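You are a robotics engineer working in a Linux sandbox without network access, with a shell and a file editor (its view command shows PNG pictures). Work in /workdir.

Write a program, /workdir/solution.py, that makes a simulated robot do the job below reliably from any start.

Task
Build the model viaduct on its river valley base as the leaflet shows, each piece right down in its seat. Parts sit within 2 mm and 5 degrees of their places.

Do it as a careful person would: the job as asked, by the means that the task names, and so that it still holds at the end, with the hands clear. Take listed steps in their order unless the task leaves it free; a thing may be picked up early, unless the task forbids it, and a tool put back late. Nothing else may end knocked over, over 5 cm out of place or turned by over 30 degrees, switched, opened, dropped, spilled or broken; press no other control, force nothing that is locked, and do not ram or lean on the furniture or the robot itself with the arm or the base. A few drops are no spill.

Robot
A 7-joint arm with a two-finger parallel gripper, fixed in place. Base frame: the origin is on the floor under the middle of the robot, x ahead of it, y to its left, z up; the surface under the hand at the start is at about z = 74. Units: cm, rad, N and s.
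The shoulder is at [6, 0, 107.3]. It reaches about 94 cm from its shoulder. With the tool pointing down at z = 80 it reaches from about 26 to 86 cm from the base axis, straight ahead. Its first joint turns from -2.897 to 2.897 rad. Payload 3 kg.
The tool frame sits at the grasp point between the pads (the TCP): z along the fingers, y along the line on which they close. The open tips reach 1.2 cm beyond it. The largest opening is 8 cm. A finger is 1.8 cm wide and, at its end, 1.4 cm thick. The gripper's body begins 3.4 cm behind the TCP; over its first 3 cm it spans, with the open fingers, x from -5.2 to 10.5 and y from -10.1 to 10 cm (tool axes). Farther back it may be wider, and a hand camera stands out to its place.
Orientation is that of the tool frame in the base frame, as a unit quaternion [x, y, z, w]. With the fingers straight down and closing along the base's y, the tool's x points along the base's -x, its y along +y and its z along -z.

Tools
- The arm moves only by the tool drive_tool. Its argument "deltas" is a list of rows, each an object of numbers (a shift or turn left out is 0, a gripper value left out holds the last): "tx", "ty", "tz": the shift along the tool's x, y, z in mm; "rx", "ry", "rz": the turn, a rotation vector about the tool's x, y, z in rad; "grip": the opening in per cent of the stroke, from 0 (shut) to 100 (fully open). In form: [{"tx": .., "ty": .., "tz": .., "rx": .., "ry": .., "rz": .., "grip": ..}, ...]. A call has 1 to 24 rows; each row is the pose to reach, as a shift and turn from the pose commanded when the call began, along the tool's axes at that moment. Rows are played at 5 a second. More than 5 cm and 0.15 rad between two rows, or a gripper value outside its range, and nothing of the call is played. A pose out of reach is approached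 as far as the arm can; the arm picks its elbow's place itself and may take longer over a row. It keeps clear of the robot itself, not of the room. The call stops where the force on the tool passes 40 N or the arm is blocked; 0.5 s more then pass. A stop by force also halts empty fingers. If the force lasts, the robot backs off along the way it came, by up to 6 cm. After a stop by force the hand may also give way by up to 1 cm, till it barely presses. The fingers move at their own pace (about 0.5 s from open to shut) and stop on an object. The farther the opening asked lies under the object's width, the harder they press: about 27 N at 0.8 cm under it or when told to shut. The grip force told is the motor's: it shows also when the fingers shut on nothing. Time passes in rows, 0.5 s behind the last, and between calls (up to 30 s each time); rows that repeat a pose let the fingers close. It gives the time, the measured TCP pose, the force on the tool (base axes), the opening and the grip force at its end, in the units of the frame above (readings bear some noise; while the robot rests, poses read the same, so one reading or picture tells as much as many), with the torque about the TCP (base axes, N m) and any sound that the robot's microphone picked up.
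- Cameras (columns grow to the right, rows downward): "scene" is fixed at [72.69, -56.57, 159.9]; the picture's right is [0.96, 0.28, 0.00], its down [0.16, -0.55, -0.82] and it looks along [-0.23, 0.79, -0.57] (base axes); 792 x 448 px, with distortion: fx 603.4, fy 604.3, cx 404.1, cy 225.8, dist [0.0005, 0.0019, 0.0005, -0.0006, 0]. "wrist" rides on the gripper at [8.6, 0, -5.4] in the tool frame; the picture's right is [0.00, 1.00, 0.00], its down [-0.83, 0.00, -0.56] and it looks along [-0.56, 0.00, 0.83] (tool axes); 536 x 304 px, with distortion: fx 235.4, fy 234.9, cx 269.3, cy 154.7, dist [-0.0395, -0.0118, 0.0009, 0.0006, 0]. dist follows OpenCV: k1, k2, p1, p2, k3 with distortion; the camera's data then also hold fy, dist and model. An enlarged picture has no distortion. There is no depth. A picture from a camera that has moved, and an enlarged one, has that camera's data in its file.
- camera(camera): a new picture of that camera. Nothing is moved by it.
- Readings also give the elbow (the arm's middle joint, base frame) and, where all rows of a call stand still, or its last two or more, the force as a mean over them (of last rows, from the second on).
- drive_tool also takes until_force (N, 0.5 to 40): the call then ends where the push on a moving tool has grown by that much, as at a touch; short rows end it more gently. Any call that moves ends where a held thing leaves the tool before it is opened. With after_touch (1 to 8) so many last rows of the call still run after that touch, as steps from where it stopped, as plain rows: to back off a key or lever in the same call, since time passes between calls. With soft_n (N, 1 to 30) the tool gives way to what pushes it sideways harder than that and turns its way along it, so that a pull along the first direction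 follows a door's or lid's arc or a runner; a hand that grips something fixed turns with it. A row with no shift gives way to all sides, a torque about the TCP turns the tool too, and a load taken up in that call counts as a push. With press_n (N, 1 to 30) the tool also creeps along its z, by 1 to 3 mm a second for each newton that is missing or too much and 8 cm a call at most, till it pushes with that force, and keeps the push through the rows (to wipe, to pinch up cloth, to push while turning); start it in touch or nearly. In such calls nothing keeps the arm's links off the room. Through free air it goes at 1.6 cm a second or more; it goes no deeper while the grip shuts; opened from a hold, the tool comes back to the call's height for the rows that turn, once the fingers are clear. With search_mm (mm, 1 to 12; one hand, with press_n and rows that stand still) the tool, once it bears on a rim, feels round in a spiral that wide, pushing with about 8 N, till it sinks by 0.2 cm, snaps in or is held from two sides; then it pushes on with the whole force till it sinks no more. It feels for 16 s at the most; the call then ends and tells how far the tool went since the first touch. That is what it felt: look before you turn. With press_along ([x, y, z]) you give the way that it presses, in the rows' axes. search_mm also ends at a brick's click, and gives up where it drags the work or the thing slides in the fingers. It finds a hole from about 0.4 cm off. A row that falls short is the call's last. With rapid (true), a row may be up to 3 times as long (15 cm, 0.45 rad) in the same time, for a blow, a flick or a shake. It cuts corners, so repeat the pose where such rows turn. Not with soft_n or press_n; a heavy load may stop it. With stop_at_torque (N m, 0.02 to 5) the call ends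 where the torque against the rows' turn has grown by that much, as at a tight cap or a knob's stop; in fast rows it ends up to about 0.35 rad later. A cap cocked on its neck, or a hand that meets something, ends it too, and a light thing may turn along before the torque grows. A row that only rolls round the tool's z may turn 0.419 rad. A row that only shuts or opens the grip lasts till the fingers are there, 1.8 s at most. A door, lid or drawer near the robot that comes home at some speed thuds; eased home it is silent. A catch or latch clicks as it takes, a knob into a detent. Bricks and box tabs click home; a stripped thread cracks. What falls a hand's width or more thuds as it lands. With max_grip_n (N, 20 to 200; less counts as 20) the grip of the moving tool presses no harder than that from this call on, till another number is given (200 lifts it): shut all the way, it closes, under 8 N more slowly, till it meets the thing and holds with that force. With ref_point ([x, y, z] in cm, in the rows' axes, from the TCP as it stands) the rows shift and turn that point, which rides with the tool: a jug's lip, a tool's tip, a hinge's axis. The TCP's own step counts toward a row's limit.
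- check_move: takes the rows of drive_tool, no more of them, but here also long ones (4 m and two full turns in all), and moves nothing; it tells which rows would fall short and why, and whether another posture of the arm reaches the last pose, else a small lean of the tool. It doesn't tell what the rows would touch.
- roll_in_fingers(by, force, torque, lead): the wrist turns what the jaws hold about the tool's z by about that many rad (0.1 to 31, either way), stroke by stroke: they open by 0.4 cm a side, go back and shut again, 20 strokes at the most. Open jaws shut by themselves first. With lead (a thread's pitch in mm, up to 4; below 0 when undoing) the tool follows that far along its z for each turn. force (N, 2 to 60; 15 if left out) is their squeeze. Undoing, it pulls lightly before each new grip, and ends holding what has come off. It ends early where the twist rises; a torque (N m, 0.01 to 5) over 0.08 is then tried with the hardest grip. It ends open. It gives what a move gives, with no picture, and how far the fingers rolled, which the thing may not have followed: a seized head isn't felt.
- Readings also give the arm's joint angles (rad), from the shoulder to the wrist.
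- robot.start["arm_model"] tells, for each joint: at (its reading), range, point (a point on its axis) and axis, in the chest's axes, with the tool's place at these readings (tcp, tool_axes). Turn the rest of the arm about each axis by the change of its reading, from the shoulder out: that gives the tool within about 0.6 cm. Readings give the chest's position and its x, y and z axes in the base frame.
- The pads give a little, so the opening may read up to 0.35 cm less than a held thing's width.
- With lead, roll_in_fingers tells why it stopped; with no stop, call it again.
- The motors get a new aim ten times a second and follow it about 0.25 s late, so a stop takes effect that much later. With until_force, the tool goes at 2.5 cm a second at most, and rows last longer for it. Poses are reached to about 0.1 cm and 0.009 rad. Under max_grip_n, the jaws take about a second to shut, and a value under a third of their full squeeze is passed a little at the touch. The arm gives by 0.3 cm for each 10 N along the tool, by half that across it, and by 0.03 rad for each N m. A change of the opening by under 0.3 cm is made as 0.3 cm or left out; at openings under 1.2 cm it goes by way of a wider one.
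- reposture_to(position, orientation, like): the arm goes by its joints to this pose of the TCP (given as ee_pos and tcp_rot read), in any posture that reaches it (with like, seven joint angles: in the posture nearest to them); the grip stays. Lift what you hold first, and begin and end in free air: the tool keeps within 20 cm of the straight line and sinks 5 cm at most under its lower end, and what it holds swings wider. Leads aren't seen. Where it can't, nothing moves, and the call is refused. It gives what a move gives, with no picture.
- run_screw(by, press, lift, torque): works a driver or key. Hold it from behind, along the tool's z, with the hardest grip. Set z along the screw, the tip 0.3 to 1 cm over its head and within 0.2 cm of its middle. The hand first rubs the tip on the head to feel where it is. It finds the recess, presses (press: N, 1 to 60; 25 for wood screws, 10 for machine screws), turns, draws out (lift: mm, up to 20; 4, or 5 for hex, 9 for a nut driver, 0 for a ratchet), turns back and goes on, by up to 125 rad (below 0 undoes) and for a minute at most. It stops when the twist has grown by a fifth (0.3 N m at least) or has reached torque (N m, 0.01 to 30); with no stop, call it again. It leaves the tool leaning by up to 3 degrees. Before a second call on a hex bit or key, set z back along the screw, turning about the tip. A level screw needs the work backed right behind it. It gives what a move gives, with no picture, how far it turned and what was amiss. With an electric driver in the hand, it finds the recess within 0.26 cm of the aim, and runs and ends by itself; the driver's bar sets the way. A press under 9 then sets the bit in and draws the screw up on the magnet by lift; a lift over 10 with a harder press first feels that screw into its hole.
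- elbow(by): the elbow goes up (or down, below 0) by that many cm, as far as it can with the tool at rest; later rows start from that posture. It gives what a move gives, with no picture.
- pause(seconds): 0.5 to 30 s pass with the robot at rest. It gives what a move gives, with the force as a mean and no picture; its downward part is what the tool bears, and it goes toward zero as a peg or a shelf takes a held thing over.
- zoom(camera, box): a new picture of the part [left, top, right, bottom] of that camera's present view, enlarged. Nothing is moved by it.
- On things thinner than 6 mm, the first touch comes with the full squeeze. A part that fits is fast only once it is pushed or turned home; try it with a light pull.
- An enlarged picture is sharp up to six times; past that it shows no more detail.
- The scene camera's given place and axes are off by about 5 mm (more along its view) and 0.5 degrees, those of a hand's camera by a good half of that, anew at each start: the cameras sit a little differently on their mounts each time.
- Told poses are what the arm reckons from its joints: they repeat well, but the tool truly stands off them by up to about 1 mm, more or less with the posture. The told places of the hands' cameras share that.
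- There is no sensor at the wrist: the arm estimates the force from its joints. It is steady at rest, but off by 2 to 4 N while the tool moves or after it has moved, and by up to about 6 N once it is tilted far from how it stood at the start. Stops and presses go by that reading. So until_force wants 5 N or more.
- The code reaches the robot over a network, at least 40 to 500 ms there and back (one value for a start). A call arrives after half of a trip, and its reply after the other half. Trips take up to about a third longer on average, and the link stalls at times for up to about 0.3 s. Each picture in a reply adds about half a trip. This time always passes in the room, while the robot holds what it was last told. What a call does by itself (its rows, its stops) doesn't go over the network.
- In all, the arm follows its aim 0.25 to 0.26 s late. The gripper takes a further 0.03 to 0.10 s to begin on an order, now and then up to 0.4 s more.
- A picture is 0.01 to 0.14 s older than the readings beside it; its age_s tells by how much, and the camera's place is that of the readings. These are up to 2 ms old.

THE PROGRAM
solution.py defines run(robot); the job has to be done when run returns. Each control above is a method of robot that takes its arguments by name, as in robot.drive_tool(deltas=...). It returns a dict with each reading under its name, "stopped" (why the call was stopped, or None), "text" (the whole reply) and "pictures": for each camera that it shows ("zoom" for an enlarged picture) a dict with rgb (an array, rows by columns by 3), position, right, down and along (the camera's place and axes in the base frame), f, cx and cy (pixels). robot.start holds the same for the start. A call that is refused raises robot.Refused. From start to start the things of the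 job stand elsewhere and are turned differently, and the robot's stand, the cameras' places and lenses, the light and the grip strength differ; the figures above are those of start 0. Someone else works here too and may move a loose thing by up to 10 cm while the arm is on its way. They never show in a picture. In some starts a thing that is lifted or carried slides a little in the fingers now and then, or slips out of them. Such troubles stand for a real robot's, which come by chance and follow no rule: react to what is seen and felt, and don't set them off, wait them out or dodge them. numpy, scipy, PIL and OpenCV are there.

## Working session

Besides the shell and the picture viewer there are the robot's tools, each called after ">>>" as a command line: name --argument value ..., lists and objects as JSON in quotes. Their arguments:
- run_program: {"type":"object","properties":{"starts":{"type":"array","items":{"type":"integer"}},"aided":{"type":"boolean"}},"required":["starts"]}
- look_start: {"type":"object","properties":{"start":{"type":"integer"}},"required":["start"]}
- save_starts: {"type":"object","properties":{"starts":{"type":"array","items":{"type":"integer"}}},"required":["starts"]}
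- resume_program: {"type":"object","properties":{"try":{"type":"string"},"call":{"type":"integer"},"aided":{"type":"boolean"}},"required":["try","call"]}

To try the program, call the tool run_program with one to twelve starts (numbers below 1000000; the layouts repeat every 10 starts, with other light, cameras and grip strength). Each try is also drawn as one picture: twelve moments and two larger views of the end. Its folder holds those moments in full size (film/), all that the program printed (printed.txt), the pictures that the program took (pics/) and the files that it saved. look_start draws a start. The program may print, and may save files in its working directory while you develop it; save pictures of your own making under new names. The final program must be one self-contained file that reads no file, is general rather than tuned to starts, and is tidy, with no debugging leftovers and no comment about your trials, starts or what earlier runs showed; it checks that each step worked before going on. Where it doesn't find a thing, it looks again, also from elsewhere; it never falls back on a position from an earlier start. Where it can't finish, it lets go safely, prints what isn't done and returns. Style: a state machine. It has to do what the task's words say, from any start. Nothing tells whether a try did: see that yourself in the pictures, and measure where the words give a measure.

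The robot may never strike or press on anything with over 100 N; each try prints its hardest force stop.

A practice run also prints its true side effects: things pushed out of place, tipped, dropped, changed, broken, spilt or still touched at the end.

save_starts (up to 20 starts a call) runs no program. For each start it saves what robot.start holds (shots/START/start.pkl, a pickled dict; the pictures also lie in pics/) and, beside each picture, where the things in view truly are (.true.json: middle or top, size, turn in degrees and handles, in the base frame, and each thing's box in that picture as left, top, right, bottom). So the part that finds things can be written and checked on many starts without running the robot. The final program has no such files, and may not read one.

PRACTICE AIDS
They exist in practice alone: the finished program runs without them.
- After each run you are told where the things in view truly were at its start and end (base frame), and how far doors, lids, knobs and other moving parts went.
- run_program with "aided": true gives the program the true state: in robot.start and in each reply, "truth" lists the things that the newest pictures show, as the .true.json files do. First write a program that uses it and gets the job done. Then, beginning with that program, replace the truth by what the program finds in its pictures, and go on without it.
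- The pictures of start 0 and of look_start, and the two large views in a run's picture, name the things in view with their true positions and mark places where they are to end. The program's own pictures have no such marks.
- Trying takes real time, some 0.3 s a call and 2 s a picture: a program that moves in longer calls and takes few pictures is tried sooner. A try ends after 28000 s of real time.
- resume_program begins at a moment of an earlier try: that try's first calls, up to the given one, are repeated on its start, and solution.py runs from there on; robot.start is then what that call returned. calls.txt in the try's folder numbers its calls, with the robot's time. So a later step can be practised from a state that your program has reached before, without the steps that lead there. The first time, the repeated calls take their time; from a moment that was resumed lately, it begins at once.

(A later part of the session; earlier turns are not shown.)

```bash
cd /workdir/dev; ls; wc -l core.py sight.py kit.py arm.py bench.py builder.py; cat cfg.json; cat core.py
```

```text
__pycache__
arm.py
ba.py
ba_state.pkl
bench.py
build.sh
builder.py
cfg.json
core.py
core_ba.py
devhook.py
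dims.json
from.sh
hk_touch.py
kit.py
lg.py
mv.py
ortho.py
pmodel.py
sight.py
slides.py
sub.py
sv.py
tools.py
trailer.py
wire.py
  289 core.py
  304 sight.py
  157 kit.py
  188 arm.py
  169 bench.py
  373 builder.py
 1480 total
{"overlay":0,"record":1,"joints":0,"hook":"hk_touch","resume":"/workdir/runs/019_start34/snap/0217_align.pkl",
"grid":[[0.1,0],[0.1,-0.1],[0,-0.1],[0,0],[0.05,0.05],[0.1,0.1],[0,0.1],[0.2,0],[0.2,-0.1],[0.1,-0.2],[0,-0.2],[-0.1,-0.1],[-0.1,0],[0.3,-0.05],[0.1,0.2],[0.1,-0.3],[-0.2,-0.05],[0.1,-0.05]]}
from collections import Counter
from functools import lru_cache
from itertools import islice, product

import numpy as np
import cv2
from numpy.linalg import inv as inverse
from scipy.linalg import eigh
from scipy.ndimage import gaussian_filter1d, grey_dilation
from scipy.spatial import ConvexHull
from scipy.spatial.transform import Rotation

# ---------------------------------------------------------------- rigid motions

UP = np.array([0.0, 0.0, 1.0])


def pose(position=(0, 0, 0), rotation=None):
    matrix = np.eye(4)
    matrix[:3, 3] = position
    if rotation is not None:
        matrix[:3, :3] = rotation
    return matrix


def turn(vector):
    return Rotation.from_rotvec(vector).as_matrix()


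def turn_vector(rotation):
    return Rotation.from_matrix(rotation).as_rotvec()


def turn_onto(source, target):
    return Rotation.align_vectors([target], [source])[0].as_matrix()


def flat_pose(x, y, z, yaw=0.0):
    return pose((x, y, z), turn(UP * yaw))


def apply(matrix, points):
    return np.asarray(points, float) @ matrix[:3, :3].T + matrix[:3, 3]


def twist_pose(twist):
    return pose(twist[:3], turn(twist[3:]))


def pose_twist(matrix):
    return np.r_[matrix[:3, 3], turn_vector(matrix[:3, :3])]


def yaw_of(matrix):
    return np.arctan2(matrix[1, 0], matrix[0, 0])


def offset(first, second, points=((0, 0, 0), (5, 0, 0), (0, 5, 0)), axes=3):
    """How far apart two poses put the same points, at most. With two axes, height does not count."""
    return np.linalg.norm((apply(first, points) - apply(second, points))[:, :axes], axis=1).max()


def unit(vector):
    return np.asarray(vector, float) / max(np.linalg.norm(vector), 1e-9)


# ---------------------------------------------------------------- shapes

COLOURS = {
    "pale": (195, 170, 128), "stone": (152, 123, 82), "granite": (105, 92, 73), "slate": (81, 71, 60),
    "timber": (105, 80, 53), "door": (255, 214, 150), "glass": (200, 195, 164), "brick": (120, 74, 49),
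    "grass": (104, 112, 53), "water": (78, 91, 76), "soil": (70, 54, 38), "wood": (174, 139, 92),
    "table": (174, 153, 124), "ballast": (100, 81, 60), "rail": (232, 201, 151),
    "slot": (77, 66, 47), "rubber": (65, 58, 46), "metal": (200, 178, 149),
}
MATERIALS = list(COLOURS)


class Shape:
    """A union of convex solids, each given as (corner points, material)."""

    def __init__(self, solids):
        self.points = np.vstack([points for points, _ in solids])
        self.faces, normals, materials, edges, buried, first = [], [], [], [], [], 0
        hulls = [ConvexHull(points) for points, _ in solids]
        self.bounds = [hull.equations for hull in hulls]
        self.centroid = np.average([hull.points.mean(axis=0) for hull in hulls], 0, [hull.volume for hull in hulls])
        for (points, material), planes in zip(solids, self.bounds):
            owners = {}
            for index in np.unique(np.round(planes, 4) + 0.0, axis=0, return_index=True)[1]:
                normal, offset = planes[index, :3], planes[index, 3]
                ring = np.flatnonzero(np.abs(points @ normal + offset) < 1e-4)
                spokes = points[ring] - points[ring].mean(axis=0)
                ring = ring[np.argsort(np.arctan2(np.cross(spokes[0], spokes) @ normal, spokes @ spokes[0]))] + first
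                for ends in zip(ring, np.roll(ring, 1)):
                    owners.setdefault(tuple(sorted(ends)), []).append(len(self.faces))
                skin = self.points[ring] * 0.99 + self.points[ring].mean(axis=0) * 0.01 + normal * 1e-3
                buried.append(any((skin @ other[:, :3].T + other[:, 3] < 1e-4).all() for other in self.bounds))
                self.faces.append(ring)
                normals.append(normal)
                materials.append(MATERIALS.index(material))
            edges += [ends + tuple(faces) for ends, faces in owners.items() if len(faces) == 2]
            first += len(points)
        self.normals, self.materials, self.edges = np.array(normals), np.array(materials), np.array(edges)
        self.exposed = ~np.array(buried)
        self.edges = self.edges[self.exposed[self.edges[:, 2:]].any(axis=1)]
        self.anchors = np.array([ring[0] for ring in self.faces])
        self.low, self.high = self.points.min(axis=0), self.points.max(axis=0)
        self.centre = (self.low + self.high) / 2
        self.hull = self.points[ConvexHull(self.points).vertices]
        self.radius = np.linalg.norm(self.hull - self.centre, axis=1).max()

    def rests(self):
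        """Yields the poses in which the shape lies steadily on level ground, its weight over the origin."""
        for normal in np.unique(np.round(ConvexHull(self.hull).equations[:, :3], 4) + 0.0, axis=0):
            lying = pose(rotation=turn_onto(normal, -UP)) @ pose(-self.centroid)
            corners = apply(lying, self.hull)
            height = -corners[:, 2].min()
            if ConvexHull(corners[corners[:, 2] < 0.03 - height, :2]).equations[:, 2].max() < -0.3 * height:
                yield pose(UP * height) @ lying

    def skin(self, spacing):
        """Points that cover the outer faces."""
        points = []
        for face in np.flatnonzero(self.exposed):
            ring = self.points[self.faces[face]]
            for b, c in zip(ring[1:], ring[2:]):
                count = int(np.linalg.norm([b - ring[0], c - ring[0], c - b], axis=1).max() / spacing) + 1
                i, j = np.tril_indices(count + 1)
                points.append(ring[0] + np.outer(i - j, b - ring[0]) / count + np.outer(j, c - ring[0]) / count)
        points = np.vstack([self.hull] + points)
        kept = np.unique(np.round(points / spacing), axis=0, return_index=True)[1]
        return np.vstack([self.hull, points[kept]])


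class Body:
    def __init__(self, shape, place):
        self.shape, self.pose = shape, place

    @property
    def middle(self):
        return apply(self.pose, self.shape.centre)

    @property
    def corners(self):
        return apply(self.pose, self.shape.hull)

    def distance(self, points, limit=4.0):
        """How far points lie outside the body (negative inside), up to the limit."""
        local = apply(inverse(self.pose), points)
        result = np.full(len(local), limit)
        near = np.flatnonzero(((local > self.shape.low - limit) & (local < self.shape.high + limit)).all(axis=1))
        for planes in self.shape.bounds if len(near) else ():
            result[near] = np.minimum(result[near], (local[near] @ planes[:, :3].T + planes[:, 3]).max(axis=1))
        return result


def loft(*levels):
    """Corners of stacked rectangles, each (middle x, middle y, length, width, z)."""
    return np.array([(x + i * dx / 2, y + j * dy / 2, z)
                     for x, y, dx, dy, z in levels for i in (-1, 1) for j in (-1, 1)], float)


def block(x, y, dx, dy, bottom, top):
    return loft((x, y, dx, dy, bottom), (x, y, dx, dy, top))


def peg(x, y, dx, dy, bottom, height, bevel):
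    top = bottom + height
    return loft((x, y, dx, dy, bottom), (x, y, dx, dy, top - bevel), (x, y, dx - 2 * bevel, dy - 2 * bevel, top))


def extrude(outline, axis, start, end):
    return np.array([np.insert(np.array(corner, float), axis, level) for corner in outline for level in (start, end)])


# ---------------------------------------------------------------- pictures

GAMMA = 2.2
FEATURE_MIX = np.array([[0.33, 2.2, 0.6], [0.45, -2.2, 0.6], [0.22, 0.0, -1.2]])


def features(rgb):
    """Log brightness and two stressed log colour ratios: their steps ignore exposure and colour cast."""
    return np.log(np.maximum(rgb, 0) + 14.0) @ FEATURE_MIX


ALBEDO = features(np.array(list(COLOURS.values())))
TOP_LIGHT, FRONT_LIGHT = np.array([0.0, -0.04, -0.06]), np.array([0.43, 0.03, 0.02])


class View:
    """An undistorted picture and its camera. `screens` are the fingers, where they hide part of it."""

    def __init__(self, rgb, focal, centre, camera):
        self.rgb = rgb.astype(np.float32)
        self.height, self.width = rgb.shape[:2]
        self.f, self.centre, self.pose = focal, np.array(centre, float), camera
        self.screens = []

    def local(self, points):
        return (points - self.pose[:3, 3]) @ self.pose[:3, :3]

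    def pixels(self, local):
        return local[..., :2] / np.maximum(local[..., 2:], 0.5) * self.f + self.centre

    def project(self, points):
        return self.pixels(self.local(points))

    def inside(self, pixels, margin=0):
        return ((pixels >= margin) & (pixels <= np.array([self.width, self.height]) - 1 - margin)).all(axis=-1)

    def crop(self, ends):
        """Cuts line segments down to their parts in the picture; those outside shrink to points."""
        corners = self.rays(np.array([(0, 0), (1, 0), (1, 1), (0, 1)]) * (self.width - 1.0, self.height - 1.0))
        first, last = (self.local(ends) @ np.cross(corners, np.roll(corners, -1, axis=0)).T).transpose(1, 0, 2)
        crossing = first / np.where(first == last, 1e-9, first - last)
        enter = np.where(first < 0, np.where(last < 0, 1, crossing), 0).max(axis=1)
        leave = np.maximum(np.where(last < 0, crossing.clip(0, 1), 1).min(axis=1), enter)
        return ends[:, :1] + np.column_stack([enter, leave])[..., None] * np.diff(ends, axis=1)

    def rays(self, pixels):
        return np.concatenate([(pixels - self.centre) / self.f, np.ones_like(pixels[..., :1])], axis=-1)


def sample(image, pixels):
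    """Bilinear values of an image at a two-dimensional array of pixel positions."""
    return cv2.remap(image, pixels.astype(np.float32), None, cv2.INTER_LINEAR, borderMode=cv2.BORDER_REPLICATE)


def clip_near(polygon, near=1.0):
    kept = []
    for a, b in zip(polygon, np.roll(polygon, -1, axis=0)):
        if a[2] >= near:
            kept.append(a)
        if (a[2] >= near) != (b[2] >= near):
            kept.append(a + (b - a) * (near - a[2]) / (b[2] - a[2]))
    return np.array(kept)


class Rendering:
    """Which face of which body each pixel of a view should show. Face 0 is the backdrop."""

    def __init__(self, view, bodies, backdrop="table"):
        self.view = view
        self.labels = np.zeros((view.height, view.width), np.int32)
        nearness = np.zeros(self.labels.shape, np.float32)
        across = ((np.arange(view.width) - view.centre[0]) / view.f).astype(np.float32)
        down = ((np.arange(view.height) - view.centre[1]) / view.f).astype(np.float32)[:, None]
        planes, normals, materials = [np.zeros((1, 3))], [UP[None]], [[MATERIALS.index(backdrop)]]
        self.first, count = {}, 1
        size = np.array([view.width, view.height])
        for body in list(bodies) + view.screens:
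            shape = body.shape
            local = view.local(apply(body.pose, shape.points))
            pixels = view.pixels(local)
            normal = shape.normals @ body.pose[:3, :3].T
            facing = normal @ view.pose[:3, :3]
            offset = np.einsum("ij,ij->i", facing, local[shape.anchors])
            plane = facing / np.where(np.abs(offset) < 1e-6, 1e-6, offset)[:, None]
            in_view = local[:, 2].max() > 1 and (pixels.max(axis=0) >= 0).all() and (pixels.min(axis=0) < size).all()
            for face in np.flatnonzero(shape.exposed & (offset < -0.05)) if in_view else ():
                ring = shape.faces[face]
                if local[ring, 2].max() <= 1:
                    continue
                outline = pixels[ring] if local[ring, 2].min() >= 1 else view.pixels(clip_near(local[ring]))
                x0, y0 = np.maximum(outline.min(axis=0), 0).astype(int)
                x1, y1 = np.minimum(outline.max(axis=0) + 2, size).astype(int)
                if x1 <= x0 or y1 <= y0:
                    continue
                mask = np.zeros((y1 - y0, x1 - x0), np.uint8)
                cv2.fillConvexPoly(mask, np.round((outline - (x0, y0)) * 16).astype(np.int32), 1, cv2.LINE_8, 4)
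                a, b, c = plane[face].astype(np.float32)
                depth = np.minimum(a * across[x0:x1] + b * down[y0:y1] + c, 1 / max(local[ring, 2].min(), 1))
                nearer = (mask > 0) & (depth > nearness[y0:y1, x0:x1])
                nearness[y0:y1, x0:x1][nearer] = depth[nearer]
                self.labels[y0:y1, x0:x1][nearer] = count + face
            self.first[body] = count
            count += len(shape.faces)
            planes.append(plane)
            normals.append(normal)
            materials.append(shape.materials)
        self.planes, self.normals, self.materials = np.vstack(planes), np.vstack(normals), np.concatenate(materials)
        facing = (-self.normals @ view.pose[:3, 2:3]).clip(0)
        self.features = ALBEDO[self.materials] + self.normals[:, 2:] * TOP_LIGHT + facing * FRONT_LIGHT

    def at(self, pixels):
        x, y = np.round(pixels).astype(int).transpose(pixels.ndim - 1, *range(pixels.ndim - 1))
        return self.labels[y.clip(0, self.view.height - 1), x.clip(0, self.view.width - 1)]
```

```bash
cd /workdir/dev; cat sight.py
```

```text
# ---------------------------------------------------------------- edge matching

# How much the features vary within one surface, and how far a real edge's step may be from the expected.
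GRAIN, SHADING = np.float32([0.09, 0.028, 0.02]), np.float32([0.27, 0.075, 0.048])
SEEN = 0.52


class Edges:
    """The visible, contrasting edges of some bodies in one view, cut into short pieces."""

    def __init__(self, rendering, bodies, piece=14.0):
        view = self.view = rendering.view
        ends = view.crop(np.vstack([apply(body.pose, body.shape.points)[body.shape.edges[:, :2]] for body in bodies]))
        faces = np.vstack([body.shape.edges[:, 2:] + rendering.first[body] for body in bodies])
        owner = np.repeat(np.arange(len(bodies)), [len(body.shape.edges) for body in bodies])
        local = view.local(ends)
        span = np.diff(view.pixels(local), axis=1)[:, 0]
        length = np.linalg.norm(span, axis=1)
        counts = np.where((local[..., 2].min(axis=1) > 1) & (length > 7), np.ceil(length / piece), 0).astype(int)
        edge = np.repeat(np.arange(len(counts)), counts)
        rank = np.arange(len(edge)) - np.repeat(np.cumsum(counts) - counts, counts)
        trim = (1.5 / length[edge])[:, None]
        along = trim + (1 - 2 * trim) * (rank[:, None] + np.linspace(0.07, 0.93, 7)) / counts[edge, None]
        along /= along + (1 - along) * local[edge, 1:, 2] / local[edge, :1, 2]
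        points = ends[edge, :1] + along[..., None] * (ends[edge, 1:] - ends[edge, :1])
        local = view.local(points)
        pixels = view.pixels(local)
        normal = span[edge, ::-1] * (-1, 1) / length[edge, None]

        near, far = (np.array([rendering.at(pixels + side * gap * normal[:, None]) for side in (-1, 1)])
                     for gap in (1.4, 3.0))
        owned = ((near == faces[edge, :1]) | (near == faces[edge, 1:])).any(axis=0)
        hidden = (np.einsum("spkj,pkj->spk", rendering.planes[near], local) > 1 + 0.06 / local[..., 2]).any(axis=0)
        looks = rendering.features
        step = (looks[near[1]] + looks[far[1]] - looks[near[0]] - looks[far[0]]) / 2
        expected = np.sort(step, axis=1)[:, 3]
        clean = np.linalg.norm(looks[near] - looks[far], axis=-1).max(axis=0) < 0.22
        alike = np.linalg.norm(step - expected[:, None], axis=-1) < 0.25
        good = owned & ~hidden & alike & view.inside(pixels, 5)
        keep = (good.sum(axis=1) >= 5) & (contrast(expected) > 3.5)

        self.share = good[keep] / good[keep].sum(axis=1, keepdims=True)
        self.samples, self.normal, self.expected = pixels[keep], normal[keep], expected[keep]
        self.owner = owner[edge[keep]]
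        self.trust = np.where((good & clean).sum(axis=1) >= 5, 1.0, 0.25)[keep] * (contrast(self.expected) / 4 - 0.6).clip(0, 1)
        self.points = np.einsum("pk,pkj->pj", self.share, points[keep])
        middle = view.local(self.points)
        slope = np.column_stack([self.normal, -(self.normal * middle[:, :2]).sum(axis=1) / middle[:, 2]])
        self.gradient = (slope * view.f / middle[:, 2:]) @ view.pose[:3, :3].T

    def jacobian(self, frame):
        """Pixels across each piece for a small twist about `frame`, in that frame's axes."""
        lever = np.cross(self.points - frame[:3, 3], self.gradient)
        return np.hstack([self.gradient @ frame[:3, :3], lever @ frame[:3, :3]])

    def read(self, reach):
        """For each piece and offset across it: the exact place of a colour step there, and its score."""
        if not len(self.points):
            return np.zeros((2, 0, 2 * reach + 1))
        offsets = np.arange(-reach - 4, reach + 5)
        grid = self.samples[:, :, None] + offsets[:, None] * self.normal[:, None, None]
        values = sample(self.view.rgb, grid.reshape(len(grid), -1, 2)).reshape(*grid.shape[:3], 3)
        looks = features(np.einsum("pk,pkoc->poc", self.share, values))
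        score = step_score((looks[:, 6:-2] + looks[:, 7:-1] - looks[:, 1:-7] - looks[:, 2:-6]) / 2,
                           self.expected[:, None])
        light = np.einsum("pk,pkoc->poc", self.share, 255 * (values / 255) ** GAMMA)
        change = gaussian_filter1d(light, 0.8, axis=1, order=1)
        direction = light[:, 6:-2] - light[:, 2:-6]
        direction /= np.linalg.norm(direction, axis=2, keepdims=True) + 1e-6
        left, mid, right = ((change[:, k:k + 2 * reach + 1] * direction).sum(axis=2) for k in (3, 4, 5))
        peak = (mid >= left) & (mid > right) & (mid > 0.2)
        fraction = np.where(peak, 0.5 * (left - right) / np.minimum(left - 2 * mid + right, -1e-6), 0)
        return np.array([offsets[4:-4] + fraction, peak * score * self.trust[:, None]])


def contrast(step):
    return np.linalg.norm(step / GRAIN, axis=-1)


def step_score(seen, expected):
    """The chance that a colour step is the expected edge, rather than texture or some other edge."""
    size, miss = np.minimum(seen ** 2 @ GRAIN ** -2, 60), (seen - expected) ** 2 @ SHADING ** -2
    ratio = (3 + size) / (3 + miss)
    return 1 - 1 / (1 + ratio * ratio * ratio / 45)


def nearest_steps(steps, predicted, width):
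    shifts, scores = steps
    weights = scores / (1 + ((shifts - predicted[:, None]) / width) ** 2) ** 2
    best = np.arange(len(predicted)), weights.argmax(axis=1)
    return shifts[best], weights[best]


def solve(steps, jacobian, sigma, so_far, start, width):
    """Robust least squares: the change of the unknowns that lays the pieces on the steps."""
    change = start
    for tolerance in np.geomspace(width, 1.2, 5):
        shifts, weights = nearest_steps(steps, jacobian @ change, tolerance)
        weighted = jacobian.T * weights / tolerance ** 2
        change = np.linalg.solve(weighted @ jacobian + np.diag(sigma ** -2), weighted @ shifts - so_far / sigma ** 2)
    return change


def sweep(steps, jacobian, sigma, spread):
    """Tries a grid over the three least known unknowns; gives the best and the grid's pitch in pixels."""
    axes = [axis for axis in np.argsort(-spread)[:3] if spread[axis] > 1.5]
    if not axes:
        return np.zeros(6), 1.5
    counts = np.ceil(spread[axes] / 1.5).clip(1, 10).astype(int)
    pitch = max(1.5, (spread[axes] / counts).max())
    grid = np.zeros((np.prod(2 * counts + 1), 6))
    ticks = [np.linspace(-2.5, 2.5, 2 * count + 1) * sigma[axis] for axis, count in zip(axes, counts)]
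    grid[:, axes] = np.stack(np.meshgrid(*ticks), axis=-1).reshape(-1, len(axes))
    lag = np.arange(-int(1.5 * pitch), int(1.5 * pitch) + 1)
    scores = grey_dilation(steps[1], structure=-0.35 * (lag[None] / pitch) ** 2, mode="constant").clip(0)
    rows = np.arange(0, len(scores), len(scores) // 500 + 1)
    columns = (grid @ jacobian[rows].T + scores.shape[1] / 2).astype(int).clip(0, scores.shape[1] - 1)
    total = scores[rows, columns].sum(axis=1) - 0.3 * ((grid / sigma) ** 2).sum(axis=1)
    return grid[total.argmax()], pitch


def locate(views, group, scene, frame, sigma):
    """Moves a group of bodies as one till its edges meet those in the views.

    `sigma` tells how far it may be off, as a twist about `frame`. The result, from 0 to 1, is the
    share of the expected edges that were found, lowered if those that fix one direction are missing."""
    sigma, total = np.maximum(sigma, 1e-4), np.zeros(6)
    scene = [body for body in scene if body not in group] + list(group)
    for stage in range(3):
        edges = [Edges(Rendering(view, scene), group) for view in views]
        jacobian = np.vstack([found.jacobian(frame) for found in edges])
        if len(jacobian) < 8:
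            return 0.0
        spread = 2.5 * sigma * np.percentile(np.abs(jacobian), 97, axis=0)
        reach = int(np.clip(np.linalg.norm(spread) + 4, 6, 70)) if stage == 0 else (8, 4)[stage - 1]
        steps = np.concatenate([found.read(reach) for found in edges], axis=1)
        start, width = sweep(steps, jacobian, sigma, spread) if stage == 0 else (np.zeros(6), 3.0 / stage)
        change = solve(steps, jacobian, sigma, total, start, width)
        total += change
        motion = frame @ twist_pose(change) @ inverse(frame)
        frame = motion @ frame
        for body in group:
            body.pose = motion @ body.pose
    weights = nearest_steps(steps, jacobian @ change, 1.6)[1]
    trust = np.concatenate([found.trust for found in edges])
    found, expected = (jacobian.T * share @ jacobian + np.diag(2 / sigma ** 2) for share in (weights, trust))
    return float(min(weights.sum() / trust.sum(), eigh(found, expected, eigvals_only=True)[0] + 0.25))


def refit(views, group, scene, frame, sigma, leeway=(1, 4), least=0.45):
    """Locates bodies near their known poses, with more leeway if need be. On failure they stay as they were.

    A fit that needs no leeway is believed on less evidence."""
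    before = best = [body.pose for body in group]
    for factor in leeway:
        quality = locate(views, group, scene, frame, np.where(sigma < 0, -sigma, sigma * factor))
        if 0.25 < quality and (factor > 1 or quality < 0.7):
            quality = locate(views, group, scene, group[0].pose @ inverse(before[0]) @ frame, np.abs(sigma) / 2)
        if quality > (least if factor == leeway[0] else max(least, SEEN)):
            least, best = quality + 0.08, [body.pose for body in group]
        for body, place in zip(group, before):
            body.pose = place
        if least > 0.68:
            break
    for body, place in zip(group, best):
        body.pose = place
    return best is not before


def in_sight(views, body, scene):
    return sum(Edges(Rendering(view, scene), [body]).trust.sum() for view in views) > 20


def calibrate(views, bodies, known):
    """Fits bodies that lie at known heights and the hand camera's seat on its mount, all together.

    `known` is the mount's correction so far. Gives the further correction."""
    first = 3 * len(bodies)
    sigma = np.r_[[0.5, 0.5, 0.03] * len(bodies), (0.3, 0.3, 0.5), [0.005] * 3, ([0.03] * 3 + [0.0008] * 3) * len(views)]
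    total = np.zeros(len(sigma))
    total[first:first + 6] = pose_twist(known)
    correction = np.eye(4)
    for reach, width in ((12, 6.0), (7, 3.0), (4, 2.0)):
        blocks, steps = [], []
        for index, view in enumerate(views):
            edges = Edges(Rendering(view, bodies), bodies)
            rows = np.zeros((len(edges.points), len(sigma)))
            for number, body in enumerate(bodies):
                own = edges.owner == number
                rows[own, 3 * number:3 * number + 3] = edges.jacobian(pose(body.middle))[own][:, [0, 1, 5]]
            for column in (first, first + 6 + 6 * index):
                rows[:, column:column + 6] = -edges.jacobian(view.pose)
            blocks.append(rows)
            steps.append(edges.read(reach))
        change = solve(np.concatenate(steps, axis=1), np.vstack(blocks), sigma, total, np.zeros(len(sigma)), width)
        total += change
        for body, (x, y, yaw) in zip(bodies, change[:first].reshape(-1, 3)):
            body.pose = pose(body.middle) @ flat_pose(x, y, 0, yaw) @ pose(-body.middle) @ body.pose
        shared, *own = change[first:].reshape(-1, 6)
        correction = correction @ twist_pose(shared)
        for view, twist in zip(views, own):
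            view.pose = view.pose @ twist_pose(shared + twist)
    return correction


# ---------------------------------------------------------------- searching

SECTORS = 16


@lru_cache(maxsize=None)
def template(kind, rest, backdrop, sector):
    """Pairs of points on either side of a lying thing's edges, seen from one sector, and the steps between them."""
    body = Body(kind.shape, kind.rests[rest])
    azimuth, elevation = (sector % SECTORS) * 2 * np.pi / SECTORS, (sector // SECTORS + 0.5) * np.pi / 12
    along = -np.array([np.cos(azimuth) * np.cos(elevation), np.sin(azimuth) * np.cos(elevation), np.sin(elevation)])
    right = unit(np.cross(along, UP))
    distance, scale = 30 + 2 * kind.shape.radius, 4 / kind.grain
    size = int(2.6 * kind.shape.radius * scale) + 20
    camera = pose(body.middle - distance * along, np.column_stack([right, np.cross(along, right), along]))
    view = View(np.zeros((size, size, 3)), distance * scale, (size / 2, size / 2), camera)
    rendering = Rendering(view, [body], backdrop)
    image = cv2.GaussianBlur(rendering.features[rendering.labels].astype(np.float32), (0, 0), 1.4)
    slopes = np.stack([cv2.Sobel(image, cv2.CV_32F, 1, 0), cv2.Sobel(image, cv2.CV_32F, 0, 1)], axis=-2)
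    strength = np.linalg.norm(slopes, axis=(2, 3)) * (rendering.labels > 0)
    pixels = []
    while not pixels or (len(pixels) < 48 and strength.max() > 0.5):
        pixels.append(np.unravel_index(strength.argmax(), strength.shape)[::-1])
        cv2.circle(strength, tuple(map(int, pixels[-1])), max(4, size // 22), 0, -1)
    pixels = np.array(pixels)
    normal = np.linalg.svd(slopes[pixels[:, 1], pixels[:, 0]])[0][..., 0]
    inner, outer = (sample(image, (pixels + side * 4 * normal)[None])[0] for side in (-1, 1))
    rays = view.rays(pixels.astype(float))
    depth = 1 / np.einsum("ij,ij->i", rays, rendering.planes[rendering.at(pixels)]).clip(1e-3)
    points = apply(camera, rays * depth.clip(30, 30 + 4 * kind.shape.radius)[:, None])
    across = normal @ camera[:3, :2].T * kind.grain
    clear = contrast(outer - inner) > 4
    return (points - across)[clear], (points + across)[clear], (outer - inner)[clear]


def scan(views, kind, rest, backdrop, spots, yaws):
    """Rates each pairing of a yaw and a spot by how much of the thing's outline the views show there."""
    total, weight = np.zeros((2, len(yaws), len(spots)))
    for view in views:
        shown = np.flatnonzero(view.inside(view.project(spots), -20) & (view.local(spots)[:, 2] > 5))
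        if not len(shown):
            continue
        sight = view.pose[:3, 3] - spots[shown] - UP * kind.rests[rest][2, 3]
        distance = np.linalg.norm(sight, axis=1)
        blur = 0.35 * kind.grain * view.f / np.median(distance)
        image = cv2.GaussianBlur(features(view.rgb).astype(np.float32), (0, 0), max(blur, 0.5))
        band = (np.arcsin(sight[:, 2] / distance) / (np.pi / 12)).astype(int).clip(0, 5)
        origins = view.local(spots[shown]).astype(np.float32)
        for row, yaw in enumerate(yaws):
            azimuth = np.round((np.arctan2(sight[:, 1], sight[:, 0]) - yaw) * SECTORS / 2 / np.pi).astype(int)
            sectors = band * SECTORS + azimuth % SECTORS
            axes = (turn(UP * yaw).T @ view.pose[:3, :3]).astype(np.float32)
            for sector in np.unique(sectors):
                *sides, expected = template(kind, rest, backdrop, int(sector))
                if len(expected) < 6:
                    continue
                members = np.flatnonzero(sectors == sector)[:30000]
                inner, outer = (view.pixels(origins[members, None] + side.astype(np.float32) @ axes) for side in sides)
                seen = view.inside(inner, 2)
                scores = step_score(sample(image, outer) - sample(image, inner), expected) * seen
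                total[row, shown[members]] += scores.mean(axis=1)
                weight[row, shown[members]] += seen.mean(axis=1)
    return total / np.maximum(weight + 0.3, 1.0)


def spots_in(frame, length, width, pitch):
    """A grid over a rectangle about a frame's origin."""
    x, y = (np.linspace(-size / 2, size / 2, int(size / pitch) + 1) for size in (length, width))
    return apply(frame, np.stack(np.meshgrid(x, y, 0.0), axis=-1).reshape(-1, 3))


def search(views, kind, scene, ground, count=1, yaws=None, rests=(0,), tilt=0.0, least=0.45):
    """Finds up to `count` things of a kind that lie clear of the known ones.

    `ground` holds the spots where they may lie, by the material there; `tilt` is how far they may be propped up."""
    pitch = 1.2 * kind.grain / kind.shape.radius
    guesses = []
    for rest, (backdrop, spots) in product(rests, ground.items()):
        full = np.pi if kind.reversible and rest == 0 else 2 * np.pi
        turns = np.linspace(0, full, int(full / pitch) + 1, endpoint=False) if yaws is None else yaws
        scores = scan(views, kind, rest, backdrop, spots, turns)
        for _ in range(3 * count + 4):
            row, column = np.unravel_index(scores.argmax(), scores.shape)
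            guesses.append((scores[row, column], flat_pose(*spots[column], turns[row]), rest))
            similar = np.cos(turns - turns[row]) > np.cos(4 * pitch)
            scores[np.ix_(similar, np.linalg.norm(spots - spots[column], axis=1) < 4 * kind.grain)] = 0
    guesses = [(score, frame, Part(kind, frame @ kind.rests[rest])) for score, frame, rest in guesses if score > 0.12]
    guesses = [guess for guess in sorted(guesses, key=lambda guess: -guess[0]) if not guess[2].overlaps(scene)]
    sigma = np.array([0.6 * kind.grain, 0.6 * kind.grain, 0.04 + 3 * tilt, tilt, tilt, 0.7 * pitch])
    fitted = [(score + locate(views, [part], scene, frame, sigma), frame, part)
              for score, frame, part in guesses[:3 * (count + len(rests) + 1)]]
    found = []
    for rating, frame, part in sorted(fitted, key=lambda entry: -entry[0]):
        if len(found) < count and rating > least and not part.overlaps(scene + found):
            if locate(views, [part], scene + found, frame, sigma / 2.5) > least:
                found.append(part)
    return found
```

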